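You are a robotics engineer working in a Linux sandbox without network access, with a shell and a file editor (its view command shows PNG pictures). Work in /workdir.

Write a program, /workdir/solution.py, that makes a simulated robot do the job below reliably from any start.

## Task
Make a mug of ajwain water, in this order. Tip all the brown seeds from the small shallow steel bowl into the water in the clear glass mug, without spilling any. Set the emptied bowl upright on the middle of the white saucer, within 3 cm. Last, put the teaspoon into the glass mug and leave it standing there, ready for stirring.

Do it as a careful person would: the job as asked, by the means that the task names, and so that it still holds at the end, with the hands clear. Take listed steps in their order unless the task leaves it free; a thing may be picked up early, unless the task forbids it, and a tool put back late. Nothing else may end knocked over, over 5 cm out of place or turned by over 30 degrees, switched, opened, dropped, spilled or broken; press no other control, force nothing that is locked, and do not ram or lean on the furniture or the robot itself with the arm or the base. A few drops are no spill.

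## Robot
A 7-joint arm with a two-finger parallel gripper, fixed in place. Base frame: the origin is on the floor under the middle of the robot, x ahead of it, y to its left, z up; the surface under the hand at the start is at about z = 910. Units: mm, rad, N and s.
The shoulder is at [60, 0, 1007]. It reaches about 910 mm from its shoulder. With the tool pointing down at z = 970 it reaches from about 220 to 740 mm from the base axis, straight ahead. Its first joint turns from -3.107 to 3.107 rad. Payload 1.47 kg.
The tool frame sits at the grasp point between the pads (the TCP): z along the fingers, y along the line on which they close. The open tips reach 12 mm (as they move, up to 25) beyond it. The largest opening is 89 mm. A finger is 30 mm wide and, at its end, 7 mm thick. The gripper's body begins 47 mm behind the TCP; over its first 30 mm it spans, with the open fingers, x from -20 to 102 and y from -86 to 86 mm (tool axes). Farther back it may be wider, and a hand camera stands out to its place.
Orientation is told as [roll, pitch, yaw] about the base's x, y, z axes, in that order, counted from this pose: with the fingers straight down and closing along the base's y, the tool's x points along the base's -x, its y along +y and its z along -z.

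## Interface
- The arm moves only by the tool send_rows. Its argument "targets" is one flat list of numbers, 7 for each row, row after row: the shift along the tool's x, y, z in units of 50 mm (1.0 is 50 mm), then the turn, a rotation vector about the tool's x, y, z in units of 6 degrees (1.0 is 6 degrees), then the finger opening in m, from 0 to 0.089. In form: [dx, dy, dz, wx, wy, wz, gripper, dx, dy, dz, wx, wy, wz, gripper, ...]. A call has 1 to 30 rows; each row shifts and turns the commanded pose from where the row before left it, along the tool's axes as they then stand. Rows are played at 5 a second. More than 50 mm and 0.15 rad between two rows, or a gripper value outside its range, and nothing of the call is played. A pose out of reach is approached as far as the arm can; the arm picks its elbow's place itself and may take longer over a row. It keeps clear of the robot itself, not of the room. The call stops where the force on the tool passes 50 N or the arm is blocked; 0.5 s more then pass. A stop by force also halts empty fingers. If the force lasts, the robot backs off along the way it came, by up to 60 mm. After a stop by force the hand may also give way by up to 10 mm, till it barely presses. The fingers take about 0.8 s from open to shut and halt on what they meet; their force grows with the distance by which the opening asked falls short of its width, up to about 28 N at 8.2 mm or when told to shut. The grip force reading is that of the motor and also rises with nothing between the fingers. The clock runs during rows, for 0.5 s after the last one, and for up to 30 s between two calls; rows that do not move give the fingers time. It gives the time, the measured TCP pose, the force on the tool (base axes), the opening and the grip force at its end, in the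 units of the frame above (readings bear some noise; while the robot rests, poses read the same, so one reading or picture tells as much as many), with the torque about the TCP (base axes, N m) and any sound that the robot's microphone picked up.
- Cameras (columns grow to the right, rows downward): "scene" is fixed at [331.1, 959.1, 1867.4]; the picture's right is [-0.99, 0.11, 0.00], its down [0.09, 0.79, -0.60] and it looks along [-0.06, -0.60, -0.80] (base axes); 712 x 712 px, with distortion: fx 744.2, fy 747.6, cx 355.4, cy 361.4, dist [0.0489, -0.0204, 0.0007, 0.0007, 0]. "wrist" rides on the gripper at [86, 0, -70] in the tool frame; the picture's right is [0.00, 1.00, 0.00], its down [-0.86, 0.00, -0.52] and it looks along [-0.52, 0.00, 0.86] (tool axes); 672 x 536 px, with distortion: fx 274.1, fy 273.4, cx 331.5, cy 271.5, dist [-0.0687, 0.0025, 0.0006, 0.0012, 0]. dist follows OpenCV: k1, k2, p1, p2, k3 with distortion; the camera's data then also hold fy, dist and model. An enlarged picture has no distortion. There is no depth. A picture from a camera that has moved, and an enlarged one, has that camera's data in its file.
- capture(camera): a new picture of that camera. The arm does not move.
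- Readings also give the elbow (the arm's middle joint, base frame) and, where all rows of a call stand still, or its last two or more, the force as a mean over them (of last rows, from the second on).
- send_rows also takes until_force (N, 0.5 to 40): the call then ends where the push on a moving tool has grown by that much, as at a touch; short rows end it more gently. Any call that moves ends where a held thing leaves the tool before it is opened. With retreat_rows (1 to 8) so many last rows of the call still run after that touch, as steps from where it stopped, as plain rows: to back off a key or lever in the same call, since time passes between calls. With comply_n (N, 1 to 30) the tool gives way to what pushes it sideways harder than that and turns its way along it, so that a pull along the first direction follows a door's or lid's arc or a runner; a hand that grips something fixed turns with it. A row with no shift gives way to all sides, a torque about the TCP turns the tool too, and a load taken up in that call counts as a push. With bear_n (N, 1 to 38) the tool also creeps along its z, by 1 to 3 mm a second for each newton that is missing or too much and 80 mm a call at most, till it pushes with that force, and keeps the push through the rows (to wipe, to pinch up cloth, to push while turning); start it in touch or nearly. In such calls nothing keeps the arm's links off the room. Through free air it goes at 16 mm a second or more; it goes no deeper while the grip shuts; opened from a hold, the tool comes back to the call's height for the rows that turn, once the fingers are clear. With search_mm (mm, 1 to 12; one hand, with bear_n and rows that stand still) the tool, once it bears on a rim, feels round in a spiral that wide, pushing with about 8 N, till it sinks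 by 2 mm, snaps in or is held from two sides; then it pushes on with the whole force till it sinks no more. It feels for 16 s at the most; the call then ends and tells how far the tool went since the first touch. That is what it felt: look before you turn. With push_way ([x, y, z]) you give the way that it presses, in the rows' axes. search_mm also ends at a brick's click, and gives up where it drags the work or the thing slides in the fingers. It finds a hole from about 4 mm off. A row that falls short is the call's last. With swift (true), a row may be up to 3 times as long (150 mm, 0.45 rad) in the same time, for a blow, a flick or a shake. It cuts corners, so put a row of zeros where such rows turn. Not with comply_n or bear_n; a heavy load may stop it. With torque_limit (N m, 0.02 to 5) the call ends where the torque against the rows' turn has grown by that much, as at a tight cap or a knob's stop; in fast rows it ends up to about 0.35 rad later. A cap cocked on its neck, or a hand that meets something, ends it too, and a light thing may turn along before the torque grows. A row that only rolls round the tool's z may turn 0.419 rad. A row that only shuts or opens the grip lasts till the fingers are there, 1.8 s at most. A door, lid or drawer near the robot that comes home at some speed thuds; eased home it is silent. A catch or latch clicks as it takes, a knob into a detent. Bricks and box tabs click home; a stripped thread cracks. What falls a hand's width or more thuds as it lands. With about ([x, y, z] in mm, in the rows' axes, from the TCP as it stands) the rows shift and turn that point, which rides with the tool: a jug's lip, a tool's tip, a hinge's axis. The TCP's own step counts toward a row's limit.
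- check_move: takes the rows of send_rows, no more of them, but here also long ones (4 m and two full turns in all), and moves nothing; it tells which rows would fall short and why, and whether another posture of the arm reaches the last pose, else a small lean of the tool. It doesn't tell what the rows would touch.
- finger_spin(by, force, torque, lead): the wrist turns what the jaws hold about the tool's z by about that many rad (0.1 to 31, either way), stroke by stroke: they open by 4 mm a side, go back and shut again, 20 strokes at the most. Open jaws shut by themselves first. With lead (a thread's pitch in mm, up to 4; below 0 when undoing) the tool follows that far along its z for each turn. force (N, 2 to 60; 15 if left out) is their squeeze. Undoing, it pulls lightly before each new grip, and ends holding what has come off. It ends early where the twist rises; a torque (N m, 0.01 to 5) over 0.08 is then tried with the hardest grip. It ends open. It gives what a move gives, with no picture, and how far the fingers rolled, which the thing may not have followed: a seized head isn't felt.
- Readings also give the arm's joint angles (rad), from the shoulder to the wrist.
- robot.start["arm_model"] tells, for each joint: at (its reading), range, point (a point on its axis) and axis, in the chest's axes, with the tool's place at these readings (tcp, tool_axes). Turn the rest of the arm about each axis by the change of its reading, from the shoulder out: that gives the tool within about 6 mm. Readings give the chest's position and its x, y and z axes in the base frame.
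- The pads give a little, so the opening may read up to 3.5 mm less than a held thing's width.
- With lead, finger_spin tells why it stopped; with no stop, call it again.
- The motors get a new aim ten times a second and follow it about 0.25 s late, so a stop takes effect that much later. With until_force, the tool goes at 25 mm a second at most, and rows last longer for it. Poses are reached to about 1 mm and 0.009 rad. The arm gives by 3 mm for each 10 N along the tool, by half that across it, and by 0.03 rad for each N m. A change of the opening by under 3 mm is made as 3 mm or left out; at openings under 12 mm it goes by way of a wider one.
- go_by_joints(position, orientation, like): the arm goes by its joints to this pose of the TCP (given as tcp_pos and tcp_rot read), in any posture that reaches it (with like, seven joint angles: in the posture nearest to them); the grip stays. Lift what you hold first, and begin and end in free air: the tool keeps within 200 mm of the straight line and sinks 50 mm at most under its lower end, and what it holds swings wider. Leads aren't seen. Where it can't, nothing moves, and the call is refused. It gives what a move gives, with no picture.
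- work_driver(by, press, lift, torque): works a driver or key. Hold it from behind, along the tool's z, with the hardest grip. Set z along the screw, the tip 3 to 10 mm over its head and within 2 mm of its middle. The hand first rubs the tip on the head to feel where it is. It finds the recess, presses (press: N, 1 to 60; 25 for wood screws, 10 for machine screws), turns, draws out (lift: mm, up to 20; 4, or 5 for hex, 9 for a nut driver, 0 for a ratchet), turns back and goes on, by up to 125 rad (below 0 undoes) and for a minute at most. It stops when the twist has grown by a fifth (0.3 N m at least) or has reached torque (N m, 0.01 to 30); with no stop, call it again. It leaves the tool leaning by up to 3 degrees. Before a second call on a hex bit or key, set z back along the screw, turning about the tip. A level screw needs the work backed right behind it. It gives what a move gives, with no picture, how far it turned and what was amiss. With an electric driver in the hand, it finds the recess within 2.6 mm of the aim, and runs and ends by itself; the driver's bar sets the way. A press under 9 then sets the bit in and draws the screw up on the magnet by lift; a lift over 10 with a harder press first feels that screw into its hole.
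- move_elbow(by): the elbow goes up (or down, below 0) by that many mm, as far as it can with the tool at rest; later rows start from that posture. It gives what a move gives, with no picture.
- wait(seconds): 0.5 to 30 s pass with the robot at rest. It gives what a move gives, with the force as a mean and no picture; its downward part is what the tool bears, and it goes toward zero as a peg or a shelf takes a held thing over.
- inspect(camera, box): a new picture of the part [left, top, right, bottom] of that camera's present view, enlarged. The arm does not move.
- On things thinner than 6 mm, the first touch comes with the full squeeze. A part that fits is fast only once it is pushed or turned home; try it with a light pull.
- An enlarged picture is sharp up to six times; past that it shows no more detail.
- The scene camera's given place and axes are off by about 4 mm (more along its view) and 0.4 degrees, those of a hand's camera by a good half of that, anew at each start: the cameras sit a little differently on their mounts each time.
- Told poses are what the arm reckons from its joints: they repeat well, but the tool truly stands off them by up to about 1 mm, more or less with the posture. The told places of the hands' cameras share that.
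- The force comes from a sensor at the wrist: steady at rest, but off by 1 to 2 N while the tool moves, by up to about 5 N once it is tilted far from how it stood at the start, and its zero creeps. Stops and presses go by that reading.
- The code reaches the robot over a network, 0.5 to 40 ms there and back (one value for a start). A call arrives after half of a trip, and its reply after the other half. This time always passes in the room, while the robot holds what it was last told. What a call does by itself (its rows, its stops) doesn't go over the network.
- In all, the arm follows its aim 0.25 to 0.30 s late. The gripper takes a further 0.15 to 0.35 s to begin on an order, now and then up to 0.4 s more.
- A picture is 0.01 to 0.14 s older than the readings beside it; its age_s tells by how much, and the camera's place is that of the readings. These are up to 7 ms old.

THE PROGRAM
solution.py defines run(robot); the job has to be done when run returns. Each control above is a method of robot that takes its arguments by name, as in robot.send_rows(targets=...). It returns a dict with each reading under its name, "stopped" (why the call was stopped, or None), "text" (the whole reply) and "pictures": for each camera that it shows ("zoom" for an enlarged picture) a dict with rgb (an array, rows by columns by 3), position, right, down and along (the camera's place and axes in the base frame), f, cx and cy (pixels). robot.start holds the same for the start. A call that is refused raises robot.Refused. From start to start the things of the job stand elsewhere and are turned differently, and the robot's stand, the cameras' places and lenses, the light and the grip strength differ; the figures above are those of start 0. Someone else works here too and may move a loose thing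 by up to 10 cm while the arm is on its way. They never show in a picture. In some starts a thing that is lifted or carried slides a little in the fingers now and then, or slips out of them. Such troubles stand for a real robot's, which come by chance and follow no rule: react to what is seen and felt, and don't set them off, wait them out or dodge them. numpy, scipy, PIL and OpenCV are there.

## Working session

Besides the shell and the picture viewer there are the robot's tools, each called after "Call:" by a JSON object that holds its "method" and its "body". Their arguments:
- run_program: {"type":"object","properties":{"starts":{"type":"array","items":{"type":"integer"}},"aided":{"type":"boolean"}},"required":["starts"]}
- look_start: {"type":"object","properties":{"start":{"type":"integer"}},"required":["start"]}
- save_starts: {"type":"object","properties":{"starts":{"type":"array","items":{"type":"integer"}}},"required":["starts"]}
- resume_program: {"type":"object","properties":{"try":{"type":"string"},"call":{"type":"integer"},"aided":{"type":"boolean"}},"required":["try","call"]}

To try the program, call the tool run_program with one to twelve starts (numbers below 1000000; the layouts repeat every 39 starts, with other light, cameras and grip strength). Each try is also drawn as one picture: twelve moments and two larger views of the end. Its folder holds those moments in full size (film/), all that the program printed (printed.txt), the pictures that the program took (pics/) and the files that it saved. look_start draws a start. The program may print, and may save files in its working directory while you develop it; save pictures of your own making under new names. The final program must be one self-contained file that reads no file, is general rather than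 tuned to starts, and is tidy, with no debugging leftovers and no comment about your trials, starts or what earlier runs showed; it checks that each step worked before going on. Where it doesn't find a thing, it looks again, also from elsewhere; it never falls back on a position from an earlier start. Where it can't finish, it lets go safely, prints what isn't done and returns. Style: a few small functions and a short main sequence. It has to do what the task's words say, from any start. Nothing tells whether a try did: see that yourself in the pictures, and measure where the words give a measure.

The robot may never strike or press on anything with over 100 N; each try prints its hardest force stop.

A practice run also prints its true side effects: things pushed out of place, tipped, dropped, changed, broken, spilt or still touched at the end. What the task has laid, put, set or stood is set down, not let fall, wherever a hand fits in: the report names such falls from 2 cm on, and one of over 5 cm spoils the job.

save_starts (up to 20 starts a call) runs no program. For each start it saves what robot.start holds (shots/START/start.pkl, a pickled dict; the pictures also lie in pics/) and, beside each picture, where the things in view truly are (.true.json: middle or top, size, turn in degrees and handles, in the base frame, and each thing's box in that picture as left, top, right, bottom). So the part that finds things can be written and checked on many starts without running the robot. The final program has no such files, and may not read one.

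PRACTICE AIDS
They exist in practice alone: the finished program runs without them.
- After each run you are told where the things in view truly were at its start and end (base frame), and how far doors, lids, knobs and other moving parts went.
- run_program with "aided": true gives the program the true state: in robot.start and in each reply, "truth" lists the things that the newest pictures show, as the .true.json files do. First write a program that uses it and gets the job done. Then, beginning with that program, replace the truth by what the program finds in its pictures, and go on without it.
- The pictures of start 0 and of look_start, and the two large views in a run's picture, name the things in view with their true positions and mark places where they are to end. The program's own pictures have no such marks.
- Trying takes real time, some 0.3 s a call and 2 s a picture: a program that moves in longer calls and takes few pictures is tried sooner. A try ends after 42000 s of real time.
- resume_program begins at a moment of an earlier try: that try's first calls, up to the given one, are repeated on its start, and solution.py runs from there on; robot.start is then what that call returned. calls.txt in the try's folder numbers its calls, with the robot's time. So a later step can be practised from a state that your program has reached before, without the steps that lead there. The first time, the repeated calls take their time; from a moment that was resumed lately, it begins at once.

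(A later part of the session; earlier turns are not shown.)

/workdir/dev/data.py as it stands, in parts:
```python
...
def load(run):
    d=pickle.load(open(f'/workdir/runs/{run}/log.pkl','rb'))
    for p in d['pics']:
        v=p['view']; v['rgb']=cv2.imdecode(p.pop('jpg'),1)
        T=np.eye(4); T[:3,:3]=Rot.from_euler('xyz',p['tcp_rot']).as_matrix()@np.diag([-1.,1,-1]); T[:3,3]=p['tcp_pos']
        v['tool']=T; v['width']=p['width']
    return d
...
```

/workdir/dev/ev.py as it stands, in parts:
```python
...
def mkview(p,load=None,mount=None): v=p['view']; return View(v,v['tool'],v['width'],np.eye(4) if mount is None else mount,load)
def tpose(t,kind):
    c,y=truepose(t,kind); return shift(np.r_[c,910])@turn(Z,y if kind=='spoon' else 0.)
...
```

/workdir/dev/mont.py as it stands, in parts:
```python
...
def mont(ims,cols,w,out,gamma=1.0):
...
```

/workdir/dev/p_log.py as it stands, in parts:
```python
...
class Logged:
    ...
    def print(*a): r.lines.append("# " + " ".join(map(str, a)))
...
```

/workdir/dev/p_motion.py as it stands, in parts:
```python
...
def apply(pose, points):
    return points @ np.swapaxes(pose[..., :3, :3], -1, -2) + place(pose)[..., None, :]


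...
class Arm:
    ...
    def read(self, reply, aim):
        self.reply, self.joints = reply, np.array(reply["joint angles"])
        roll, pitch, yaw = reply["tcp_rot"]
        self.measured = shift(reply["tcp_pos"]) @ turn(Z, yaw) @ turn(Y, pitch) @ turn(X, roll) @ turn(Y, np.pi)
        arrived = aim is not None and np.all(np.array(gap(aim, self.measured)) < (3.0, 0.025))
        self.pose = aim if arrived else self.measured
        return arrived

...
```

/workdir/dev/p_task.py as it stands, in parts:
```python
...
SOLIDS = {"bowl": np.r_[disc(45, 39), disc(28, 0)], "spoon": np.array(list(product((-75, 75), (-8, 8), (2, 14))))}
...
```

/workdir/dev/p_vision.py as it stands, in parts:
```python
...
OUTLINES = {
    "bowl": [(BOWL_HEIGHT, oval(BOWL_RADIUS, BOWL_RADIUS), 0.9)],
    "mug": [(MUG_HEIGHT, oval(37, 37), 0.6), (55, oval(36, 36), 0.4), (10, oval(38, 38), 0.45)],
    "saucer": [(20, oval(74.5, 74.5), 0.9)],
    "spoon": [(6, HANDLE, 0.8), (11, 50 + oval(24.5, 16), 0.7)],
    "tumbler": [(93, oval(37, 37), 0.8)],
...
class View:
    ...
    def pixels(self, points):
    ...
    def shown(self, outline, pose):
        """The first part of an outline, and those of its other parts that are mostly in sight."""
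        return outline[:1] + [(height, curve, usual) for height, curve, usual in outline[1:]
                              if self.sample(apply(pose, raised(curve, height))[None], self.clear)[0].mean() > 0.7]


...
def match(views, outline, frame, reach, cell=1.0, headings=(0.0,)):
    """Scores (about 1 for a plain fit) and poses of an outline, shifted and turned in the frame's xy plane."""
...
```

```bash
cd /workdir; cat dev/p_task.py; cat dev/p_log.py
```

```text
# ---------------------------------------------------------------- grips and paths

HEADINGS = deg(np.arange(0, 360, 15))
ON_SAUCER = shift(6.5 * Z)
SOLIDS = {"bowl": np.r_[disc(45, 39), disc(28, 0)], "spoon": np.array(list(product((-75, 75), (-8, 8), (2, 14))))}
BALLS = {"bowl": np.array([(0, 0, 36, 42.0)]), "spoon": np.array([(60, 0, 8, 16.0), (0, 0, 10, 8), (-65, 0, 2, 8)])}
SURVEY_STOPS = [*((bearing, 390, 42, 0) for bearing in range(100, -51, -25)),
                *((bearing, 290, 20, 0) for bearing in range(-35, 86, 30)), (60, 400, 30, -45), (15, 400, 30, 45)]
LOOK_TILT, LAST_TILT = deg(45), deg(115)
SAG = deg(12)  # how far a bowl that is pinched askew may turn in the fingers


def survey_pose(bearing, reach, tilt, twist):
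    pose = shift(60 * X) @ turn(Z, deg(bearing)) @ shift([reach, 0, HIGH])
    return pose @ turn(Z, deg(twist)) @ turn(Y, -deg(tilt)) @ DOWN


def bowl_grip(side, pitch, height):
    """The tool in the bowl's frame, pinching the wall on its +x side down to a height; pitch raises the camera."""
    corner = -15 * np.sign(pitch) * X
    tips = shift([26 + 0.37 * height, 0, height]) @ turn(Y, deg(20)) @ turn(Z, side * np.pi / 2) @ DOWN
    return tips @ shift(corner + 4 * pitch * Z) @ turn(Y, pitch) @ shift(-corner - TIP * Z)


def spoon_grip(pitch, twist):
    """The tool in the spoon's frame, with the fingertips on the counter astride the handle."""
    tips = shift([-26 + 34 * pitch, 0, 15 * abs(np.sin(pitch))])
    return tips @ turn(Y, -pitch) @ shift(TIP * Z) @ turn(Z, twist) @ DOWN


def tipped(heading, drift, lip, tilt):
    """The bowl in the mug's frame, tilted about a lip that stays just over the mug's middle."""
    height = MUG_HEIGHT + np.interp(tilt, deg([45, 55, 70]), [32, 22, 15])
    edge = turn(Z, heading + drift * (tilt - LOOK_TILT)) @ shift(np.multiply.outer(height, Z) + 11 * X)
    return edge @ turn(Y, -tilt) @ shift([BOWL_RADIUS, 0, -BOWL_HEIGHT]) @ turn(Z, lip)


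def stood(lean):
    """The spoon in the mug's frame, with its tip just off the mug's floor."""
    return shift([32 * np.tan(lean), 0, 12]) @ turn(Y, np.pi / 2 - lean) @ shift([-SPOON_HALF, 0, -11])


# A way is a series of poses of the load (or of the empty tool) in the frame of the thing aimed at.
# From its first two poses that thing is looked at once more. Each way comes with a cost of its own.

def pouring_ways(side, headings=HEADINGS):
    options = np.array(list(product(headings, (-0.9, -0.45, 0, 0.45, 0.9), side * deg([-30, 0, 30, 60, 90]))))
    ways = tipped(*options.T[..., None], np.r_[LOOK_TILT, np.linspace(deg(55), LAST_TILT, 9)])
    ways[:, 0] = lifted(ways[:, 0], 25)
    return ways, 2 * np.abs(options[:, 1]) + np.interp(side * options[:, 2], deg([-30, 0, 30, 60, 90]), [10, 1, 0, 1, 4])


def standing_ways(pitch, twist):
    """The mug is looked at with the hand pitched forward, and from the side if the handle would hide it."""
    looks = [[(70, side, 115), (45, side, 105)] for side in (90, -90)] if twist else [[(40, 0, 115), (0, 0, 95)]]
    pitched, ways = spoon_grip(deg(30), twist) @ inv(spoon_grip(pitch, twist)), []
    for heading, lean, offsets in product(HEADINGS, deg([14, 22]), looks):
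        end = stood(lean)
        ways.append(turn(Z, heading) @ [*shift(offsets) @ end @ pitched, lifted(end, 95), end])
    return np.array(ways)


def setting_ways(ends):
    return np.stack([lifted(ends, 115), lifted(ends, 50), ends], 1)


# ---------------------------------------------------------------- finding and reaching things

class Cook:
    """Knows where the things stand and what the hand holds, and brings the hand to them."""

    def __init__(self, robot):
        self.robot, self.arm, self.mount, self.surveys = robot, Arm(robot), np.eye(4), 0
        self.things, self.clutter, self.views = {}, None, []
        self.load, self.style, self.gripped, self.held = None, None, np.eye(4), np.eye(4)

    def look(self):
        """Takes a picture; a held bowl is measured in it, as it may have slid or turned in the fingers."""
        picture, tool = self.robot.capture(camera="wrist")["pictures"]["wrist"], self.arm.measured
        sight = picture, tool, self.arm.reply["width"], self.mount
        if self.load == "bowl":
            view, turns = View(*sight), shift(19 * Z) @ turn(self.gripped[1, :3], np.linspace(0, SAG, 4)) @ shift(-19 * Z)
            frames = tool @ lifted(self.gripped, np.arange(-4.0, 28, 2))[:, None] @ turns
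            score, pose = best_of(match([view], OUTLINES["bowl"], frame, 1)[0] for frame in frames.reshape(-1, 4, 4))
            print("held", round(score, 2), np.round(apply(inv(tool) @ pose, 19 * Z[None])[0] - apply(self.gripped, 19 * Z[None])[0], 1), np.degrees(gap(inv(tool) @ pose, self.gripped)[1]).round())
            if score < 0.5:
                raise Trouble("the bowl does not sit right in the fingers")
            self.held = inv(tool) @ pose
        return View(*sight, apply(self.held, SOLIDS[self.load]) if self.load else None)

    def sweep(self):
        """Views of the whole counter, from other places each time."""
        arm, views, skew = self.arm, [], (0, -12, -6)[self.surveys % 3]
        self.surveys += 1
        arm.set_grip(OPEN)
        arm.travel(survey_pose(np.clip(np.degrees(np.arctan2(*arm.pose[1::-1, 3])), -40, 80), 390, 42, 0))
        arm.raise_elbow()
        for bearing, *rest in SURVEY_STOPS:
            arm.travel(survey_pose(bearing + skew, *rest))
            views.append(self.look())
        arm.set_grip(AJAR)
        self.mount = calibrate(views)
        return views

    def survey(self):
        """Finds the things and the clutter round them."""
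        views = self.views = self.sweep()
        for kind in ("bowl", "mug", "saucer", "spoon"):
            last = self.things.get(kind, np.eye(4))
            fits = [(score + 0.1 * (gap(pose, last)[0] < 20), pose) for score, pose in search(views, kind, AREA, 650)
                    if np.hypot(*place(pose)[:2]) < 900]
            print("survey", kind, [(round(float(s), 2), *place(p)[:2].astype(int).tolist()) for s, p in fits[:2]])
            if fits and best_of(fits)[0] > 0.72:
                self.things[kind] = best_of(fits)[1]
        tumblers = [pose for score, pose in search(views, "tumbler", AREA, 650) if score > 0.75]
        self.clutter = clutter_heights(views)
        for kind, pose in [*self.things.items(), *product(["tumbler"], tumblers)]:
            self.clutter = without(self.clutter, kind, pose)
        for pose in tumblers:
            if gap(pose, self.things.get("mug", AREA))[0] > 30:
                self.clutter = with_added(self.clutter, "tumbler", pose)

    def where(self, kind):
        if kind not in self.things:
            raise Trouble(f"the {kind} is not to be seen")
        return self.things[kind]

    def confirm(self, kind, within=10):
        """Tells whether the thing still stands where it was, and refines its pose."""
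        view, last = self.look(), self.where(kind)
        headings = deg(np.arange(-6, 7, 1.5)) if kind == "spoon" else (0.0,)
        score, pose = match([view], view.shown(OUTLINES[kind], last), last, within + 2, 1.0, headings)[0]
        print("confirm", kind, round(score, 2), np.round(place(pose)[:2], 1), round(gap(pose, self.things[kind])[0], 1))
        if score < 0.6 or gap(pose, last)[0] > within:
            return False
        self.things[kind] = pose
        return True

    def go(self, kind, ways, cost=0):
        """Goes to the first pose of the best way, and gives that way's number."""
        number = self.plan(kind, ways, cost)
        self.arm.travel(self.goals(kind, ways[number, 0]), step=30)
        return number

    def find_again(self, kind):
        """Looks for a thing that has been moved, from here and from either side."""
        here, views = self.arm.pose @ self.held, [self.look()]
        inward = np.arctan2(-here[1, 3], -here[0, 3])
        for side in (1, -1):
            steps = shift(turn(Z, inward + side * deg([40, 70, 100, 130]))[:, :3, 0] * 90 + 40 * Z)
            self.go(kind, (inv(self.where(kind)) @ steps @ here)[:, None])
            views.append(self.look())
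        score, pose = search(views, kind, self.where(kind), 150)[0]
        print("again", kind, round(score, 2), np.round(place(pose)[:2], 1))
        if score < 0.65:
            raise Trouble(f"the {kind} is gone")
        self.things[kind] = pose

    def goals(self, kind, poses):
        """The tool poses that bring the load to these poses in a thing's frame."""
        return self.where(kind) @ poses @ inv(self.held)

    def room(self, kind):
        """Distance to the nearest obstacle on a grid in space; the load and the thing to be touched are none."""
        heights = self.clutter
        for other, pose in self.things.items():
            if other == "mug" or other not in (kind, self.load):
                heights = with_added(heights, other, pose)
        return CELL * (ndimage.distance_transform_edt(LEVELS > heights[..., None]) - 0.3)

    def costs(self, room, goals):
        """The paths from here through each series of goals, and what they cost in strain and crowding."""
        paths = np.concatenate([self.arm.arc(goals[:, 0], 10), goals[:, 1:]], 1)
        cost, wrists = self.arm.strain(paths)
        cost += crowding(room, apply(paths, HAND[:, :3]), HAND[:, 3]) + crowding(room, wrists[:, :, None], 55)
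        if self.load:
            balls = BALLS[self.load]
            cost += crowding(room, apply(paths[:, :10] @ self.held, balls[:, :3]), balls[:, 3])
        return paths, cost

    def outlook(self, grip, ways, cost=0):
        """What the best of these ways to the mug would cost with this grip."""
        return np.min(cost + self.costs(self.room("mug"), self.where("mug") @ ways @ grip)[1])

    def plan(self, kind, ways, cost):
        """The number of the cheapest way that the arm can follow."""
        paths, effort = self.costs(self.room(kind), self.goals(kind, ways))
        for tried, number in enumerate(np.argsort(cost + effort)[:20]):
            if effort[number] < 300 and self.arm.can_follow(paths[number]):
                print("plan", kind, number, "tried", tried, "effort", round(effort[number], 1), "total", round((cost + effort)[number], 1))
                return number
        raise Trouble(f"there is no free way to the {kind}")

    def approach(self, kind, ways, cost=0):
        """Goes to the second pose of the best way, following the thing if it is moved. Gives the way's number."""
        for _ in range(5):
            number = self.go(kind, ways, cost)
            for stage in (1, 2):
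                if not self.confirm(kind):
                    self.arm.move(self.goals(kind, ways[number, 0]), step=20)
                    self.find_again(kind)
                    break
                if not self.arm.can_follow(self.goals(kind, ways[number, stage:])):
                    break
                if stage == 2:
                    return number
                self.arm.move(self.goals(kind, ways[number, 1]), step=20)
        raise Trouble(f"the {kind} could not be approached")

    def pick_up(self, kind, grip, style):
        """Shuts the fingers on a thing and lifts it."""
        self.arm.set_grip(SHUT)
        if not 3 < self.arm.reply["width"] < 13:
            raise Trouble(f"the fingers missed the {kind}")
        self.arm.holding, self.load, self.style = True, kind, style
        self.held = self.gripped = inv(grip)
        self.arm.move(lifted(self.arm.pose, 115), step=15)

    def put_down(self, seat):
        """Lowers the load from above a seat till that takes its weight, and lets go."""
        end = seat @ inv(self.held)
        self.arm.move(lifted(end, 25), step=10)
        if not self.arm.move(lifted(end, -12), step=2.5, touch=2):
            raise Trouble(f"nothing took the weight of the {self.load}")
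        self.things[self.load] = seat
        self.release()

    def release(self):
        self.arm.set_grip(LOOSE)
        self.load, self.held = None, np.eye(4)
        self.arm.move(self.arm.pose @ shift(-45 * Z), step=12)
        self.arm.grip = AJAR

    def free_hand(self):
        """Puts whatever is held back where it stood, and takes the hand away."""
        if self.arm.holding:
            self.arm.withdraw()
            self.held = self.gripped
            with suppress(Trouble):
                self.go(self.load, setting_ways(np.eye(4)[None]))
                self.put_down(self.where(self.load))
        if not self.arm.holding:
            with suppress(Trouble):
                self.release()
        self.arm.withdraw()


# ---------------------------------------------------------------- the job

def take_bowl(cook, to_pour):
    """Pinches the bowl's wall: deeply and fit for pouring if it is full, higher up otherwise."""
    styles, height = list(product((1, -1), deg([0, 15, 30]))), 13 if to_pour else 20
    grips = np.array([turn(Z, HEADINGS) @ bowl_grip(*style, height) for style in styles]).reshape(-1, 4, 4)
    cost = np.array([60 * pitch ** 2 for _, pitch in styles])
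    if to_pour:
        cost += [cook.outlook(bowl_grip(side, max(pitch - SAG, 0), height), *pouring_ways(side))
                 for side, pitch in styles]
    print("styles", np.round(cost))
    ways = np.stack([lifted(grips, 115), grips @ shift(-45 * Z), grips], 1)
    number = cook.approach("bowl", ways, np.repeat(cost, len(HEADINGS)))
    if cook.arm.move(cook.goals("bowl", grips[number]), step=5, touch=4):
        raise Trouble("the fingers met something on their way to the bowl")
    style, heading = styles[number // len(HEADINGS)], HEADINGS[number % len(HEADINGS)]
    cook.things["bowl"] = cook.where("bowl") @ turn(Z, heading)
    cook.pick_up("bowl", bowl_grip(*style, height), style)
    seeds_in(cook.look(), cook.arm.measured @ cook.held)


def tip_seeds(cook):
    arm = cook.arm
    if cook.load != "bowl":
        take_bowl(cook, to_pour=True)
    ways, cost = pouring_ways(cook.style[0])
    number = cook.approach("mug", ways, cost)
    path = cook.goals("mug", ways[number])
    try:
        arm.move(*path[1:], swing=0.035)
        arm.move(*[path[-1]] * 5)
    finally:
        arm.back_along(path)
    if seeds_in(cook.look(), arm.measured @ cook.held):
        raise Trouble("seeds are left in the bowl")


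def set_bowl(cook):
    if cook.load != "bowl":
        take_bowl(cook, to_pour=False)
    ways = setting_ways(ON_SAUCER @ turn(Z, HEADINGS))
    number = cook.approach("saucer", ways)
    cook.put_down(cook.where("saucer") @ ways[number, -1])
    cook.arm.move(lifted(cook.arm.pose, 60))
    if not (cook.confirm("bowl", 25) and cook.confirm("saucer", 25)):
        raise Trouble("the bowl is not to be seen on the saucer")
    if gap(cook.where("bowl"), cook.where("saucer") @ ON_SAUCER)[0] > 20:
        raise Trouble("the bowl is off the saucer's middle")


def take_spoon(cook):
    arm, styles = cook.arm, list(product(deg([30, 15, 0, -15]), (0, np.pi)))
    grips = np.array([spoon_grip(*style) for style in styles])
    cost = np.array([twist - 3 * pitch + cook.outlook(grip, standing_ways(pitch, twist))
                     for (pitch, twist), grip in zip(styles, grips)])
    print("styles", np.round(cost))
    number = cook.approach("spoon", np.stack([lifted(grips, 115), lifted(grips, 35), grips], 1), cost)
    grip = cook.goals("spoon", grips[number])
    if arm.move(lifted(grip, 6), step=5, touch=4) or not cook.confirm("spoon", 5):
        raise Trouble("the spoon is not between the fingers")
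    if not arm.move(lifted(grip, -5), step=1.5, touch=2.5):
        raise Trouble("the fingertips did not reach the counter beside the spoon")
    cook.pick_up("spoon", grips[number], styles[number])


def lower_spoon(cook):
    arm, ways = cook.arm, standing_ways(*cook.style)
    number = cook.approach("mug", ways)
    over, end = cook.goals("mug", ways[number, 2:])
    arm.move(over, step=15)
    if arm.move(end, step=4, touch=2.5) and gap(arm.pose, end)[0] > 12:
        arm.move(over, step=15)
        raise Trouble("the spoon met something on its way into the mug")
    del cook.things["spoon"]
    cook.release()
    arm.withdraw()


def stand_spoon(cook):
    if "spoon" in cook.things:
        if cook.load != "spoon":
            take_spoon(cook)
        lower_spoon(cook)
        cook.survey()
    if not any([spoon_in(view, cook.where("mug")) for view in cook.views]):
        raise Trouble("no spoon is to be seen in the mug")


def job(robot):
    cook = Cook(robot)
    robot.cook = cook
    for step in (tip_seeds, set_bowl, stand_spoon):
        for attempt in range(8):
            try:
                if (attempt or not cook.things) and not cook.load:
                    cook.survey()
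                step(cook)
                break
            except Trouble as trouble:
                print("SL Trouble:", step.__name__, trouble)
                cook.free_hand()
        else:
            print("Not done", step.__name__)
            return

import pickle, sys, os
class Logged:
    """Development wrapper: logs calls and stores pictures with the truth."""
    def __init__(s, robot):
        s._r = robot; s.start = robot.start; s.Refused = robot.Refused; s.known = {}; s.all = {}; s.log = []; s.last = robot.start; s.n = 0; s.lines=[]
        s.note(robot.start)
    def note(s, r):
        for t in r.get("truth", []):
            if "centre" in t:
                s.known[t["name"]] = t; s.all[(t["name"], t["yaw"] if t["name"] == "steel tumbler" and 0 else 0, round(t["centre"][1] / 300) if t["name"] == "steel tumbler" else 0)] = t
    def __getattr__(s, name):
        def call(**kw):
            r = getattr(s._r, name)(**kw); s.n += 1; s.note(r)
            f = sys._getframe(1); names = []
            while f and f.f_code.co_name not in ("run", "<module>"): names.append(f.f_code.co_name); f = f.f_back
            where = "<".join(n for n in names if n not in ("move", "look", "job", "call", "sweep", "approach", "go"))
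            if "tcp_pos" in r:
                s.last = r
                extra = [l[:110] for l in r["text"].split("\n") if not l.startswith(("time_s", "tcp_", "contact_f", "moment", "width", "finger_f", "joint", "elbow", "chest", "mean f"))]
                if "survey" not in where or extra: s.lines.append(f"{s.n} {where} t={r['time_s']} p={r['tcp_pos']} F={r['contact_force']} w={r['width']} ff={r['finger_force']} q={np.round(r['joint angles'],2).tolist()} {extra or ''}")
            elif name == "check_move":
                if "would fall short" in r: s.lines.append(f"{s.n} {where} check: {r['text'][:200]}")
            for cam, p in r.get("pictures", {}).items():
                s.log.append(dict(n=s.n, where=where, cam=cam, view={k: v for k, v in p.items() if k != "rgb"}, jpg=cv2.imencode(".png", p["rgb"])[1], truth=dict(s.known), seen=[t["name"] for t in r.get("truth", [])], tcp_pos=s.last["tcp_pos"], tcp_rot=s.last["tcp_rot"], width=s.last["width"], mount=s.cook.mount, held=s.cook.held, load=s.cook.load, things=dict(s.cook.things)))
                k = s.known
                if "survey" not in where: s.lines.append(f"{s.n} {where} PIC " + " ".join(f"{n[-5:]}={k[n]['centre']},{k[n]['yaw']},{k[n]['tilt']}" for n in ("seed bowl", "glass mug", "saucer", "teaspoon") if n in k))
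            return r
        return call

_say = print
def run(robot):
    r = Logged(robot)
    global print
    def print(*a): r.lines.append("# " + " ".join(map(str, a)))
    try:
        job(r)
    except Exception as e:
        import traceback; r.lines.append(traceback.format_exc()); _say("EXC", repr(e))
    finally:
        pickle.dump(dict(pics=r.log, all=r.all, start={k: v for k, v in robot.start.items() if k != "pictures"}), open("log.pkl", "wb"))
        open("log.txt", "w").write("\n".join(r.lines) + "\n")
        for l in r.lines:
            if l.startswith("# SL") or l.startswith("# Not"): _say(l)
```

```bash
cd /workdir; cat dev/p_vision.py; cat dev/p_map.py
```

```text
# ---------------------------------------------------------------- seeing

def blur(image, sigma):
    return cv2.GaussianBlur(image, (0, 0), sigma)


def square(reach, cell):
    """A square grid of points about the origin of the xy plane."""
    steps = cell * np.arange(-int(reach / cell), int(reach / cell) + 1)
    return np.stack(np.meshgrid(steps, steps, [0.0], indexing="ij"), -1)[:, :, 0]


def oval(a, b):
    angle = np.linspace(0, 2 * np.pi, 400)
    return a * np.cos(angle) + 1j * b * np.sin(angle)


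def stroke(*corners):
    return np.concatenate([np.linspace(a, b, 100, endpoint=False) for a, b in zip(corners, corners[1:])])


def raised(curve, height):
    return np.c_[curve.real, curve.imag, np.full(len(curve), height)]


def disc(radius, height):
    return raised(oval(radius, radius)[::10], height)


# Each thing's frame lies on the counter under its middle; a spoon's x points to its tip.
# An outline is a list of (height, curve as complex numbers, how strongly that edge shows).
BOWL_RADIUS, BOWL_HEIGHT, MUG_HEIGHT, SPOON_HALF = 43.0, 38.5, 90.0, 74.5
HANDLE = stroke(22 + 2.7j, -70 + 5.5j, -SPOON_HALF, -70 - 5.5j, 22 - 2.7j)
OUTLINES = {
    "bowl": [(BOWL_HEIGHT, oval(BOWL_RADIUS, BOWL_RADIUS), 0.9)],
    "mug": [(MUG_HEIGHT, oval(37, 37), 0.6), (55, oval(36, 36), 0.4), (10, oval(38, 38), 0.45)],
    "saucer": [(20, oval(74.5, 74.5), 0.9)],
    "spoon": [(6, HANDLE, 0.8), (11, 50 + oval(24.5, 16), 0.7)],
    "tumbler": [(93, oval(37, 37), 0.8)],
}


class View:
    """A picture of the wrist camera, with the mask of what the hand and its load leave clear."""

    def __init__(self, picture, tool, width, mount, load=None):
        self.camera, self.tool, self.mount = picture, tool, mount
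        self.told = shift(picture["position"])
        self.told[:3, :3] = np.transpose([picture["right"], picture["down"], picture["along"]])
        colour = picture["rgb"].astype(np.float32) + 10
        self.shade, self.brown = np.log(colour.mean(axis=2)), np.log(colour[..., 0] / colour[..., 2])
        self.clear = np.ones_like(self.shade)
        half = width / 2
        tip = TIP - 13 * (half / 44.5) ** 3
        finger = [(half - 2, tip + 3), (half + 10, tip + 3), (half + 18, tip - 35), (half - 2, tip - 40)]
        knuckle = [(half - 2, tip - 35), (half + 20, tip - 35), (half + 52, -50), (0, -50)]
        solids = [[(x, side * y, z) for x in (-deep, deep) for y, z in part]
                  for side in (-1, 1) for deep, part in ((18, finger), (14, knuckle))]
        solids += [list(product((-20, 24), (-62, 62), (-44, -90)))] + ([] if load is None else [load])
        for solid in solids:
            corners = self.pixels(apply(tool, np.array(solid, float))).astype(np.int32)
            cv2.fillConvexPoly(self.clear, cv2.convexHull(corners), 0)

    def pixels(self, points):
        camera, local = self.camera, apply(inv(self.told @ self.mount), points)
        x, y = (np.clip(local[..., k] / np.maximum(local[..., 2], 1), -1.8, 1.8).astype(np.float32) for k in (0, 1))
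        (k1, k2, p1, p2, k3), r2 = map(float, camera["dist"]), x * x + y * y
        gain = 1 + r2 * (k1 + r2 * (k2 + r2 * k3))
        column = float(camera["f"]) * (x * gain + 2 * p1 * x * y + p2 * (r2 + 2 * x * x)) + float(camera["cx"])
        row = float(camera["fy"]) * (y * gain + p1 * (r2 + 2 * y * y) + 2 * p2 * x * y) + float(camera["cy"])
        return np.stack([column, row], -1)

    def sample(self, points, *images):
        pixels = self.pixels(points)
        return [cv2.remap(image, pixels, None, cv2.INTER_LINEAR) for image in images]

    def shown(self, outline, pose):
        """The first part of an outline, and those of its other parts that are mostly in sight."""
        return outline[:1] + [(height, curve, usual) for height, curve, usual in outline[1:]
                              if self.sample(apply(pose, raised(curve, height))[None], self.clear)[0].mean() > 0.7]


def calibrate(views):
    """Corrects the camera's seat on its mount so that all views agree on the counter's grain."""
    points, grains = apply(shift([400, 250, COUNTER]), square(500, 6.0)), []
    for view in views:
        grain = blur(view.shade, 2) - blur(view.shade, 6)
        grains.append(cv2.erode(view.clear, np.ones((15, 15))) * grain / np.sqrt(blur(grain * grain, 8) + 1e-4))

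    def agreement(error):
        for view in views:
            view.mount = shift(2.5 * error[:3]) @ turn(deg(0.25) * error[3:])
        laid = np.array([view.sample(points, grain)[0] for view, grain in zip(views, grains)], float)
        return np.sum(laid.sum(axis=0) ** 2) / np.sum(laid ** 2) - 0.002 * error @ error

    agreement(optimize.minimize(lambda error: -agreement(error), np.zeros(6), tol=1e-3, options={"eps": 0.03, "maxiter": 25}).x)
    return views[0].mount


def edge_field(views, points):
    """On a grid of points: the views' mean edge direction (as a doubled angle), and whether any view sees there."""
    total, count = 0, 0
    for view in views:
        shade, clear = view.sample(points, view.shade, view.clear)
        clear = cv2.erode(clear, np.ones((5, 5)))
        dx, dy = cv2.Sobel(shade, -1, 0, 1), cv2.Sobel(shade, -1, 1, 0)
        direction = blur(dx * dx - dy * dy, 0.8) + 1j * blur(2 * dx * dy, 0.8)
        total, count = total + clear * direction / (blur(dx * dx + dy * dy, 0.8) + 0.01), count + clear
    least = min(len(views), 2)
    return total / np.maximum(count, least), np.minimum(count / least, 1)


def match(views, outline, frame, reach, cell=1.0, headings=(0.0,)):
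    """Scores (about 1 for a plain fit) and poses of an outline, shifted and turned in the frame's xy plane."""
    margin = int(max(np.abs(curve).max() for _, curve, _ in outline) / cell) + 2
    grid = square(reach + margin * cell, cell)
    size, inner = (fft.next_fast_len(len(grid)),) * 2, np.s_[margin:len(grid) - margin, margin:len(grid) - margin]
    fields = [fft.fft2(edge_field(views, apply(frame, grid + height * Z)), size) for height, _, _ in outline]
    best, turned = np.zeros((2,) + grid[inner].shape[:2])
    for heading in headings:
        fits = []
        for field, (_, curve, usual) in zip(fields, outline):
            curve = curve * np.exp(1j * heading) / cell
            step, kernels = np.gradient(curve), np.zeros((2,) + size, np.complex64)
            cells = -np.rint(curve.real).astype(int), -np.rint(curve.imag).astype(int)
            np.add.at(kernels[0], cells, -np.conj(step) ** 2 / np.abs(step) / np.abs(step).sum())
            np.add.at(kernels[1], cells, np.abs(step) / np.abs(step).sum())
            fit, seen = fft.ifft2(field * fft.fft2(kernels)).real
            fits.append(fit[inner] / np.maximum(seen[inner], 0.6) / usual)
        score = 0.7 * np.min(fits, axis=0) + 0.3 * np.mean(fits, axis=0)
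        best, turned = np.maximum(best, score), np.where(score > best, heading, turned)
    peaks = best == ndimage.maximum_filter(best, int(40 / cell))
    order = np.argsort(-best[peaks])[:5]
    return list(zip(best[peaks][order], frame @ shift(grid[inner][peaks][order]) @ turn(Z, turned[peaks][order])))


def best_of(fits):
    return max(fits, key=lambda fit: fit[0])


def search(views, kind, frame, reach):
    return match(views, OUTLINES[kind], frame, reach, 2.0, deg(np.arange(0, 360, 4)) if kind == "spoon" else (0.0,))


def seeds_in(view, bowl):
    """Whether some of the bowl's inside is brown and speckled."""
    inside = np.stack([disc(radius, np.interp(radius, [25, 40], [4, 32])) for radius in range(4, 34, 2)])
    speckle = blur(np.abs(view.shade - cv2.medianBlur(view.shade, 5)), 2)
    amount = np.percentile(view.sample(apply(bowl, inside), speckle * blur(view.brown, 2))[0], 95)
    print("seeds", amount)
    return amount > 0.025


def spoon_in(view, mug):
    """Whether a handle is seen to cut across the brown layer of seeds in the mug."""
    rings = apply(mug, np.stack([raised(oval(radius, radius)[::5], 57) for radius in (14, 18, 22, 26)]))
    brown, clear = view.sample(rings, view.brown, view.clear)
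    spokes = ndimage.uniform_filter1d(brown.mean(axis=0), 3, mode="wrap")
    distance, height = gap(view.told, mug)[0], view.told[2, 3] - mug[2, 3]
    if clear.min() > 0.9: print("stripe", round(height / distance, 2), round(np.median(spokes), 2), round(spokes.min() / np.median(spokes), 2))
    return clear.min() > 0.9 and height > 0.75 * distance and spokes.min() < 0.4 * np.median(spokes)


# ---------------------------------------------------------------- clutter

AREA, REACH, CELL = shift([300, 200, COUNTER]), 800, 8.0
FLOOR_PLAN = apply(AREA, square(REACH, CELL))
LEVELS = np.arange(0, 400, CELL)
CYLINDERS = {"bowl": (44, 39), "mug": (62, 90), "saucer": (75, 20), "spoon": (40, 12), "tumbler": (40, 94)}
# Balls (x, y, z, radius) in the tool frame: fingers, knuckles, body, its box, camera and wrist.
HAND = np.array([(0, 16, 0, 14), (0, -16, 0, 14), (0, 42, -48, 22), (0, -42, -48, 22), (0, 22, -68, 26),
                 (0, -22, -68, 26), (0, 15, -100, 36), (0, -15, -100, 36), (-42, 0, -105, 28), (86, 0, -70, 24),
                 (0, 0, -145, 46), (0, 0, -195, 48), (0, 0, -250, 55)], float)


def on_plan(image, points, cell):
    cells = ((points - place(AREA) + REACH) / cell)[..., [1, 0]]
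    return cv2.remap(np.uint8(image), cells.astype(np.float32), None, cv2.INTER_NEAREST) > 0


def bare_counter(views, cell):
    """For each view, the cells in which it shows the grain that the other views agree on for the counter."""
    points, grains = apply(AREA, square(REACH, cell)), []
    for view in views:
        shade, clear = view.sample(points, view.shade, view.clear)
        grain = blur(shade, 1) - blur(shade, 3)
        grains.append(cv2.erode(clear, np.ones((7, 7))) * grain / np.sqrt(blur(grain * grain, 2) + 1e-5))
    total = sum(grains)
    likeness = [blur(grain * (total - grain), 5) / np.sqrt(blur((total - grain) ** 2, 5) + 0.5) for grain in grains]
    enough = 0.62 * np.percentile(likeness, 99)
    return [cv2.morphologyEx(np.uint8(like > enough), cv2.MORPH_OPEN, np.ones((13, 13))) for like in likeness]


def clutter_heights(views, cell=2.0):
    """Over each cell of the floor plan, the lowest height through which a view sees bare counter."""
    heights = np.full(FLOOR_PLAN.shape[:2], LEVELS[-1])
    for (view, bare), level in product(zip(views, bare_counter(views, cell)), LEVELS):
        eye = place(view.told @ view.mount)
        behind = eye + (FLOOR_PLAN - eye) * (eye[2] - COUNTER) / (eye[2] - COUNTER - level)
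        heights[on_plan(bare, behind, cell) & (heights > level)] = level
    patches, _ = ndimage.label(heights == 0)
    counter = patches == np.bincount(patches[patches > 0], minlength=1).argmax()
    past_front_edge = np.any([on_plan(counter, share * FLOOR_PLAN, CELL) for share in np.linspace(0, 1, 60)], axis=0)
    return ndimage.grey_dilation(ndimage.grey_opening(heights * past_front_edge, 3), 5)


def distance_from(pose):
    return np.linalg.norm((FLOOR_PLAN - place(pose))[..., :2], axis=-1)


def without(heights, kind, pose):
    """The heights with a funnel cut out where a known thing stands."""
    return np.minimum(heights, np.maximum(4 * (distance_from(pose) - CYLINDERS[kind][0] - 15), 0))


def with_added(heights, kind, pose):
    radius, height = CYLINDERS[kind]
    return np.maximum(heights, height * (distance_from(pose) < radius))


def crowding(room, centres, radii):
    """A cost for each set of balls that rises steeply as they come near to anything."""
    cells = np.moveaxis((centres - FLOOR_PLAN[0, 0]) / CELL, -1, 0)
    clearance = ndimage.map_coordinates(room, cells, order=1, mode="nearest") - radii
    return np.sum(np.max(20 * np.exp(-clearance / 10) + np.exp(-clearance / 40), axis=1), axis=-1)
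```

```bash
cd /workdir; ls runs | tail -30; cat dev/lg.sh; cat dev/sum.py; cat dev/show.py; cat dev/data.py; cat dev/ev.py
```

```text
012_start81
012_start87
012_start91
012_start94
013_start47
013_start55
014_start39
014_start40
014_start41
014_start42
014_start47
014_start55
015_start39
015_start43
015_start44
015_start45
015_start46
015_start48
015_start49
015_start55
016_start48
016_start50
016_start51
016_start52
016_start53
016_start54
016_start55
016_start56
016_start57
016_start58
# compact log: lg.sh run [from] [to]
grep -v PIC /workdir/runs/$1/log.txt | sed -e 's/np.float64//g' -e 's/ q=\[[^]]*\]//' -e 's/<approach//' -e 's/<tip_seeds//' -e 's/<stand_spoon//' -e 's/<set_bowl//' -e 's/ ff=[0-9.]*//' | cut -c1-170 | sed -n "${2:-1},${3:-999}p"
import sys,glob,re
for d in sorted(glob.glob(f'/workdir/runs/{sys.argv[1]}_start*'),key=lambda s:int(s.split('start')[1])):
    L=[l[2:].strip() for l in open(d+'/log.txt') if l.startswith('# ')]
    o=d.split('start')[1]+':'
    for k in ('bowl','mug','saucer','spoon'):
        s=[eval(l.split(' ',2)[2]) for l in L if l.startswith('survey '+k)]
        s=[x for x in s if x]
        o+=f" {k[:2]} "+','.join(f"{x[0][0]:.2f}/{x[1][0] if len(x)>1 else 0:.2f}".replace('0.','.') for x in (s[:1]+s[-1:] if k!='spoon' else s))
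    o+='\n    conf '+' '.join(f"{l.split()[1][:2]}{float(l.split()[2]):.2f}".replace('0.','.') for l in L if l.startswith('confirm'))
    o+=' | held '+' '.join(f"{min(float(l.split()[1]) for l in L if l.startswith('held')):.2f}" for _ in [0])
    o+=' | seeds '+' '.join(f"{float(l.split()[1]):.3f}" for l in L if l.startswith('seeds'))
    o+=' | eff '+' '.join(f"{float(l.split()[6]):.0f}"+('*'+l.split()[4] if l.split()[4]!='0' else '') for l in L if l.startswith('plan'))
    o+=' | stripe '+' '.join(x for x in sorted(l.split()[3] for l in L if l.startswith('stripe') and float(l.split()[1])>0.75)[:3])
    print(o)
# usage: show.py run cols w n1 n2 ...
import sys; sys.path.insert(0,'/workdir/dev')
from data import *
run=sys.argv[1]; d=load(run); want=list(map(int,sys.argv[4:]))
ims=[]
for n in want:
    p=[p for p in d['pics'] if p['n']==n][0]; im=p['view']['rgb'][...,::-1].copy()
    cv2.putText(im,f"{n} {p['where'][:30]}",(5,20),0,0.7,(0,255,255),2); ims.append(im)
mont(ims,int(sys.argv[2]),int(sys.argv[3]),'/tmp/m.png')
import pickle,glob,cv2,numpy as np,sys
sys.path.insert(0,'/workdir/dev')
from mont import mont
from scipy.spatial.transform import Rotation as Rot
def load(run):
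    d=pickle.load(open(f'/workdir/runs/{run}/log.pkl','rb'))
    for p in d['pics']:
        v=p['view']; v['rgb']=cv2.imdecode(p.pop('jpg'),1)
        T=np.eye(4); T[:3,:3]=Rot.from_euler('xyz',p['tcp_rot']).as_matrix()@np.diag([-1.,1,-1]); T[:3,3]=p['tcp_pos']
        v['tool']=T; v['width']=p['width']
    return d
SURV={s:f'008_start{s}' for s in (0,1,2,3,5,6,7,8,9,10,11)}; SURV.update({s:f'009_start{s}' for s in (4,12,13,14,16,17,18,19)}); SURV[15]='007_start15'
SURV=dict(sorted(SURV.items()))
def truepose(t,kind):
    t=t[dict(bowl="seed bowl", mug="glass mug", saucer="saucer", spoon="teaspoon")[kind]]
    c=np.array(t['centre'][:2]); y=np.radians(t['yaw'])
    return (c-15*np.array([np.cos(y),np.sin(y)]) if kind=='mug' else c),y
S2={s:f'{"010" if s<49 else "011"}_start{s}' for s in range(39,59)}
import sys,time; sys.path.insert(0,'/workdir/dev')
from data import *
import types
P=types.ModuleType('P')
exec(''.join(open('/workdir/dev/'+f).read() for f in (sys.modules['__main__'].__dict__.get('PARTS') or ('p_motion.py','p_vision.py'))),P.__dict__)
globals().update({k:v for k,v in P.__dict__.items() if not k.startswith('__')})
np.set_printoptions(precision=2,suppress=True,linewidth=220)
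def mkview(p,load=None,mount=None): v=p['view']; return View(v,v['tool'],v['width'],np.eye(4) if mount is None else mount,load)
def tpose(t,kind):
    c,y=truepose(t,kind); return shift(np.r_[c,910])@turn(Z,y if kind=='spoon' else 0.)
def other(c,r=30):
    S,G=match.last; S=np.where(np.linalg.norm(G[...,:2]-c[:2],axis=-1)>r,S,0); i=S.argmax(); return S.max(),G.reshape(-1,3)[i]
```

```bash
cd /workdir; sh dev/lg.sh 016_start50 | grep -n -E "survey|SL|lower_spoon|withdraw|Trouble" | tail -45; python3 dev/sum.py 016
```

```text
86:# survey saucer [(1.16, 84, 484)]
87:# survey spoon [(0.79, 22, 838), (0.58, 762, -450)]
89:# SL Trouble: stand_spoon there is no free way to the spoon
92:172 withdraw<free_hand t=278.3 p=[434.5, 83.8, 1339.4] F=[0.4, -0.2, 0.0] w=28.3 
93:173 withdraw<free_hand t=279.4 p=[434.5, 83.6, 1250.0] F=[0.6, -0.3, -0.3] w=28.3 
94:176 raise_elbow<survey t=285.5 p=[442.7, 74.2, 1250.6] F=[0.7, -0.1, -0.1] w=88.8 ['out of reach, approached as far as the arm can: row 1']
95:# survey bowl [(1.01, 78, 482), (0.61, 708, 534)]
96:# survey mug [(0.95, 434, 226), (0.65, 88, 466)]
97:# survey saucer [(1.14, 82, 482)]
98:# survey spoon [(0.73, 36, 830), (0.6, -324, 800)]
100:# SL Trouble: stand_spoon there is no free way to the spoon
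103:208 withdraw<free_hand t=341.5 p=[444.9, 4.5, 1341.0] F=[0.8, 0.0, 0.0] w=28.0 
104:209 withdraw<free_hand t=342.6 p=[444.1, 4.4, 1251.3] F=[0.3, -0.6, 0.0] w=28.0 
105:212 raise_elbow<survey t=348.2 p=[450.2, 3.4, 1251.8] F=[0.5, 0.1, -0.2] w=88.8 ['out of reach, approached as far as the arm can: row 1']
106:# survey bowl [(1.01, 78, 482), (0.63, 852, 250)]
107:# survey mug [(0.92, 434, 228), (0.69, 96, 464)]
108:# survey saucer [(1.16, 84, 482)]
109:# survey spoon [(0.78, 22, 838), (0.65, 758, -450)]
111:# SL Trouble: stand_spoon there is no free way to the spoon
114:244 withdraw<free_hand t=401.1 p=[442.7, 44.7, 1338.3] F=[0.7, -0.3, -0.4] w=28.0 
115:245 withdraw<free_hand t=402.2 p=[442.0, 44.6, 1249.2] F=[0.8, -0.1, -0.5] w=28.0 
116:248 raise_elbow<survey t=407.8 p=[448.4, 39.0, 1249.0] F=[0.6, -0.3, -0.1] w=88.8 ['out of reach, approached as far as the arm can: row 1']
117:# survey bowl [(1.01, 80, 482), (0.6, 708, 534)]
118:# survey mug [(1.0, 434, 228), (0.64, 94, 468)]
119:# survey saucer [(1.16, 84, 484)]
120:# survey spoon [(0.77, 20, 838), (0.61, 394, 84)]
122:# SL Trouble: stand_spoon there is no free way to the spoon
125:280 withdraw<free_hand t=462.4 p=[434.5, 83.9, 1338.4] F=[0.6, -0.1, -0.4] w=28.3 
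126:281 withdraw<free_hand t=463.6 p=[434.2, 83.2, 1249.8] F=[0.6, -0.5, 0.0] w=28.3 
127:284 raise_elbow<survey t=469.4 p=[442.9, 73.8, 1249.6] F=[0.7, -0.1, -0.1] w=88.8 ['out of reach, approached as far as the arm can: row 1']
128:# survey bowl [(0.99, 78, 484), (0.62, 852, 252)]
129:# survey mug [(0.93, 434, 226), (0.68, 90, 466)]
130:# survey saucer [(1.14, 84, 484)]
131:# survey spoon [(0.76, 20, 836), (0.61, 370, 782)]
133:# SL Trouble: stand_spoon there is no free way to the spoon
136:316 withdraw<free_hand t=522.3 p=[444.7, 4.8, 1340.7] F=[1.0, 0.0, -0.4] w=28.3 
137:317 withdraw<free_hand t=523.4 p=[445.0, 4.6, 1251.8] F=[0.9, 0.1, -0.2] w=28.3 
138:320 raise_elbow<survey t=529.0 p=[450.6, 4.0, 1251.3] F=[0.7, 0.4, -0.5] w=88.5 ['out of reach, approached as far as the arm can: row 1']
139:# survey bowl [(1.01, 80, 482), (0.62, 854, 248)]
140:# survey mug [(0.88, 434, 226), (0.71, 98, 464)]
141:# survey saucer [(1.17, 84, 482)]
142:# survey spoon [(0.82, 24, 838), (0.61, 56, 804)]
144:# SL Trouble: stand_spoon there is no free way to the spoon
147:352 withdraw<free_hand t=583.8 p=[441.0, 44.0, 1339.6] F=[1.1, -0.1, -0.4] w=27.7 
148:353 withdraw<free_hand t=584.9 p=[440.4, 44.3, 1250.3] F=[0.6, 0.1, 0.0] w=27.7 
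48: bo 1.05/.63,1.00/.58 mu 1.01/.66,.81/.66 sa 1.10/.00,1.19/.00 sp 1.04/.68,1.13/.68,.68/.62
    conf bo.91 bo1.06 mu1.40 mu1.15 sa1.10 sa1.11 bo1.03 sa1.09 sp1.06 sp1.00 sp1.05 sp1.10 sp1.01 sp1.04 mu.70 mu1.05 | held 0.84 | seeds 0.072 0.004 | eff 10 7 6 18 19 37 | stripe 0.25 0.28 0.32
50: bo 1.04/.62,1.01/.62 mu 1.19/.00,.88/.71 sa 1.08/.00,1.17/.00 sp 1.02/.69,.73/.61,.79/.58,.73/.60,.78/.65,.77/.61,.76/.61,.82/.61
    conf bo1.08 bo1.08 mu1.26 mu1.26 sa1.10 sa1.05 bo.92 sa1.10 sp1.08 sp1.07 sp1.07 mu1.06 mu1.18 | held 0.69 | seeds 0.041 0.002 | eff 10 6 6 101 39 | stripe 
51: bo 1.06/.55,1.02/.56 mu .91/.61,.66/.54 sa 1.10/.40,1.18/.00 sp 1.03/.68,.68/.56
    conf bo1.09 bo1.06 mu1.13 mu1.06 sa1.10 sa1.10 bo.99 sa1.10 sp1.00 sp.75 sp.76 mu.61 mu.68 | held 0.82 | seeds 0.096 0.014 | eff 16 11 8 22 35 | stripe 0.3 0.32 0.33
52: bo 1.03/.61,1.08/.58 mu 1.01/.38,.83/.86 sa 1.07/.51,1.17/.54 sp 1.07/.65,.67/.00
    conf bo1.03 bo1.02 mu1.28 mu1.04 sa1.10 sa1.09 bo.98 sa1.09 sp.97 sp1.00 sp1.03 mu.76 mu.90 | held 0.72 | seeds 0.085 0.007 | eff 11 7 6 16 38 | stripe 0.19 0.2 0.22
53: bo 1.05/.00,1.05/.49 mu 1.07/.00,.87/.61 sa 1.09/.00,1.19/.00 sp 1.00/.67,.70/.58
    conf bo1.08 bo1.09 mu1.20 mu.92 sa1.10 sa1.10 bo1.00 sa1.10 sp1.09 sp.27 sp1.14 sp1.12 sp1.07 mu.92 mu.94 | held 0.86 | seeds 0.128 0.023 | eff 10 7 8 16 0 0 15 37 | stripe 0.27 0.3 0.3
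54: bo 1.04/.67,1.04/.65 mu 1.25/.00,1.22/.68 sa 1.10/.34,1.20/.36 sp .96/.62,.61/.61
    conf bo1.07 bo1.07 mu1.14 mu.82 sa1.11 sa1.10 bo1.02 sa1.10 sp1.00 sp1.06 sp1.05 mu.99 mu1.13 | held 0.85 | seeds 0.043 0.005 | eff 10 7 7 28 38 | stripe 0.1 0.22 0.3
55: bo 1.05/.44,1.00/.47 mu .96/.00,.65/.70 sa 1.10/.00,1.19/.29 sp .95/.63,.57/.00
    conf bo1.04 bo1.09 mu1.23 mu.90 sa1.06 sa.90 bo.92 sa1.10 sp1.00 sp1.12 sp1.13 mu.98 mu1.09 | held 0.59 | seeds 0.117 0.001 | eff 9 14 8 24 48 | stripe 0.32
56: bo 1.06/.57,1.06/.54 mu .96/.60,.78/.73 sa 1.07/.53,1.18/.54 sp 1.01/.66,.67/.63
    conf bo1.07 bo1.07 mu1.24 mu1.01 sa1.07 sa1.10 bo1.02 sa1.10 sp1.06 sp1.04 sp1.07 mu.85 mu.98 | held 0.79 | seeds 0.162 0.011 | eff 10 9 7 17 39 | stripe 0.01 0.18 0.22
57: bo 1.05/.55,1.06/.55 mu 1.19/.39,.93/.61 sa 1.10/.53,1.19/.54 sp 1.07/.68,.69/.66
    conf bo.99 bo1.04 mu1.33 mu1.34 sa1.10 sa1.10 bo1.01 sa1.10 sp1.08 sp1.10 sp1.16 mu.95 mu.99 | held 0.69 | seeds 0.145 0.008 | eff 11 6 7 17 38 | stripe 0.16 0.22 0.58
58: bo 1.04/.45,1.02/.45 mu 1.01/.71,.82/.57 sa 1.10/.34,1.20/.30 sp .98/.59,.59/.55
    conf bo1.08 bo1.07 mu1.10 mu.85 sa1.10 sa1.10 bo.93 sa1.10 sp1.00 sp.96 sp.96 mu.80 mu1.24 | held 0.71 | seeds 0.041 -0.000 | eff 12 9 6 17 38 | stripe 0.09 0.17 0.23
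```

```bash
cd /workdir; grep -v PIC runs/016_start50/log.txt | sed -n 60,84p | cut -c1-330; ls runs/016_start50 runs/016_start50/film
```

```text
90 lower_spoon<stand_spoon t=133.2 p=[432.7, 223.6, 1115.5] F=[0.2, -0.4, 0.0] w=8.1 ff=22.0 q=[0.05, 0.22, 0.04, 1.6, 0.84, 2.0, 0.96] 
91 lower_spoon<stand_spoon t=138.5 p=[433.1, 223.9, 1019.6] F=[0.5, -0.7, 0.2] w=8.1 ff=21.8 q=[0.07, 0.28, 0.04, 1.77, 0.78, 1.83, 0.8] 
92 set_grip<release<lower_spoon<stand_spoon t=140.2 p=[433.1, 223.9, 1019.5] F=[0.6, -0.6, 0.3] w=17.6 ff=0.0 q=[0.07, 0.28, 0.04, 1.77, 0.78, 1.83, 0.8] 
93 release<lower_spoon<stand_spoon t=141.5 p=[461.4, 195.5, 1041.4] F=[0.4, -0.8, 0.0] w=17.6 ff=0.0 q=[0.02, 0.35, 0.02, 1.61, 0.77, 1.94, 0.82] 
94 withdraw<lower_spoon<stand_spoon t=142.8 p=[460.6, 195.9, 1091.7] F=[0.5, -0.3, -0.2] w=27.7 ff=0.0 q=[0.01, 0.33, 0.02, 1.52, 0.8, 2.03, 0.91] 
95 withdraw<lower_spoon<stand_spoon t=144.4 p=[458.4, 193.3, 1247.9] F=[0.7, -0.7, -0.3] w=27.7 ff=0.0 q=[-0.04, 0.41, 0.06, 1.0, 1.0, 2.32, 1.3] 
97 travel<survey<stand_spoon t=148.8 p=[450.6, 185.4, 1247.7] F=[0.4, -0.3, 0.1] w=88.8 ff=0.1 q=[0.06, 0.68, 0.13, 0.35, 0.74, 2.54, 1.28] ['out of reach, approached as far as the arm can: row 8 (row 8: the arm is stretched; short by 1.0 mm and 0.052 ']
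# SL Trouble: stand_spoon the arm fell short of its aim
98 set_grip<release<free_hand t=150.9 p=[450.7, 185.3, 1247.5] F=[0.5, -0.3, 0.1] w=17.6 ff=0.0 q=[0.06, 0.68, 0.13, 0.35, 0.74, 2.54, 1.28] 
99 release<free_hand t=151.6 p=[451.3, 184.3, 1247.4] F=[0.5, -0.4, -0.3] w=17.6 ff=0.0 q=[0.06, 0.68, 0.13, 0.36, 0.74, 2.54, 1.28] ['out of reach, approached as far as the arm can: row 1 (row 1: the arm is stretched; short by 10.0 mm and 0.0 r']
100 withdraw<free_hand t=152.3 p=[450.9, 184.2, 1248.3] F=[0.6, -0.4, 0.1] w=17.6 ff=0.1 q=[0.06, 0.67, 0.14, 0.36, 0.74, 2.54, 1.28] ['out of reach, approached as far as the arm can: row 1 (row 1: the arm is stretched; short by 12.0 mm and 0.0 r']
101 withdraw<free_hand t=153.3 p=[450.6, 183.5, 1249.2] F=[0.5, -0.6, 0.1] w=17.6 ff=0.1 q=[0.05, 0.67, 0.17, 0.36, 0.72, 2.53, 1.28] 
104 raise_elbow<survey t=161.2 p=[419.7, 146.7, 1249.1] F=[0.5, -0.1, -0.4] w=88.8 ff=0.1 q=[-0.06, -0.79, 0.25, 2.17, 0.36, 1.03, -0.28] ['out of reach, approached as far as the arm can: row 1']
# survey bowl [(1.01, 78, 482), (0.65, 854, 250)]
# survey mug [(0.92, 434, 228), (0.69, 100, 466)]
# survey saucer [(1.17, 84, 482)]
# survey spoon [(0.73, 24, 840), (0.61, 70, 404)]
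# styles [ 34.  36.  36.  37.  60.  53. 152.  90.]
# SL Trouble: stand_spoon there is no free way to the spoon
134 set_grip<release<free_hand t=214.4 p=[454.3, 62.2, 1250.1] F=[0.5, -0.2, -0.3] w=17.9 ff=0.1 q=[0.33, -0.44, -0.29, 1.79, 0.28, 1.44, -0.88] 
135 release<free_hand t=215.7 p=[440.6, 44.2, 1288.5] F=[0.4, -0.3, -0.3] w=17.9 ff=0.0 q=[0.33, -0.42, -0.32, 1.64, 0.28, 1.57, -0.88] 
136 withdraw<free_hand t=217.0 p=[440.4, 43.9, 1338.7] F=[0.5, -0.1, -0.7] w=28.0 ff=0.0 q=[0.34, -0.3, -0.36, 1.37, 0.32, 1.73, -0.86] 
137 withdraw<free_hand t=218.2 p=[440.5, 43.5, 1249.8] F=[0.6, 0.0, -0.2] w=28.0 ff=0.0 q=[0.31, -0.48, -0.31, 1.81, 0.27, 1.47, -0.91] 
140 raise_elbow<survey t=224.0 p=[447.3, 38.3, 1250.3] F=[0.3, 0.1, -0.3] w=88.8 ff=0.1 q=[-0.05, -0.76, 0.09, 2.18, 0.13, 0.98, -0.1] ['out of reach, approached as far as the arm can: row 1']
# survey bowl [(1.03, 80, 482), (0.6, 708, 536)]
runs/016_start50:
calls.txt
film
film.png
log.pkl
log.txt
pics
printed.txt
solution.py

runs/016_start50/film:
00_0s.png
01_27s.png
02_62s.png
03_90s.png
04_112s.png
05_140s.png
06_170s.png
07_229s.png
08_290s.png
09_380s.png
10_485s.png
11_585s.png
```

```bash
cd /workdir; cat > /tmp/a.py <<'EOF'
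PARTS=('p_motion.py','p_vision.py','p_map.py','p_task.py')
exec(open('/workdir/dev/ev.py').read())
import glob,os
ims=[]
for run in ['016_start51','016_start48','016_start52','016_start58']:
    d=load(run)
    for p in d['pics']:
        if 'confirm' in p['where'] and 'lower_spoon' in p['where']:
            v=mkview(p,apply(p['held'],SOLIDS[p['load']]),p['mount'])
            mug=tpose(p['truth'],'mug')
            im=p['view']['rgb'][...,::-1].copy()
            c=v.pixels(apply(mug,np.array([[0,0,55.]])))[0].astype(int)
            sc=[]
            for part in OUTLINES['mug']:
                s,q=match([v],[part],mug,3,1.0)[0]; sc.append(round(float(s),2))
            print(run,p['n'],sc,len(v.shown(OUTLINES['mug'],mug)))
            pad=cv2.copyMakeBorder(im,200,200,200,200,0)
            cr=cv2.resize(pad[c[1]+200-100:c[1]+200+100,c[0]+200-100:c[0]+200+100],(450,450),interpolation=cv2.INTER_CUBIC)
            ims.append(cr)
mont(ims,4,450,'/tmp/m.png')
EOF
python3 /tmp/a.py
```

```text
016_start51 86 [1.11, 0.9, 0.54] 3
016_start51 89 [1.28, 1.07, 0.61] 3
016_start48 133 [1.19, 1.18, 0.69] 3
016_start48 136 [1.24, 1.13, 0.0] 2
016_start52 87 [1.15, 0.78, 1.0] 3
016_start52 90 [1.2, 0.96, 0.11] 2
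016_start58 86 [1.31, 0.93, 0.95] 3
016_start58 89 [1.31, 1.24, 0.21] 2
```

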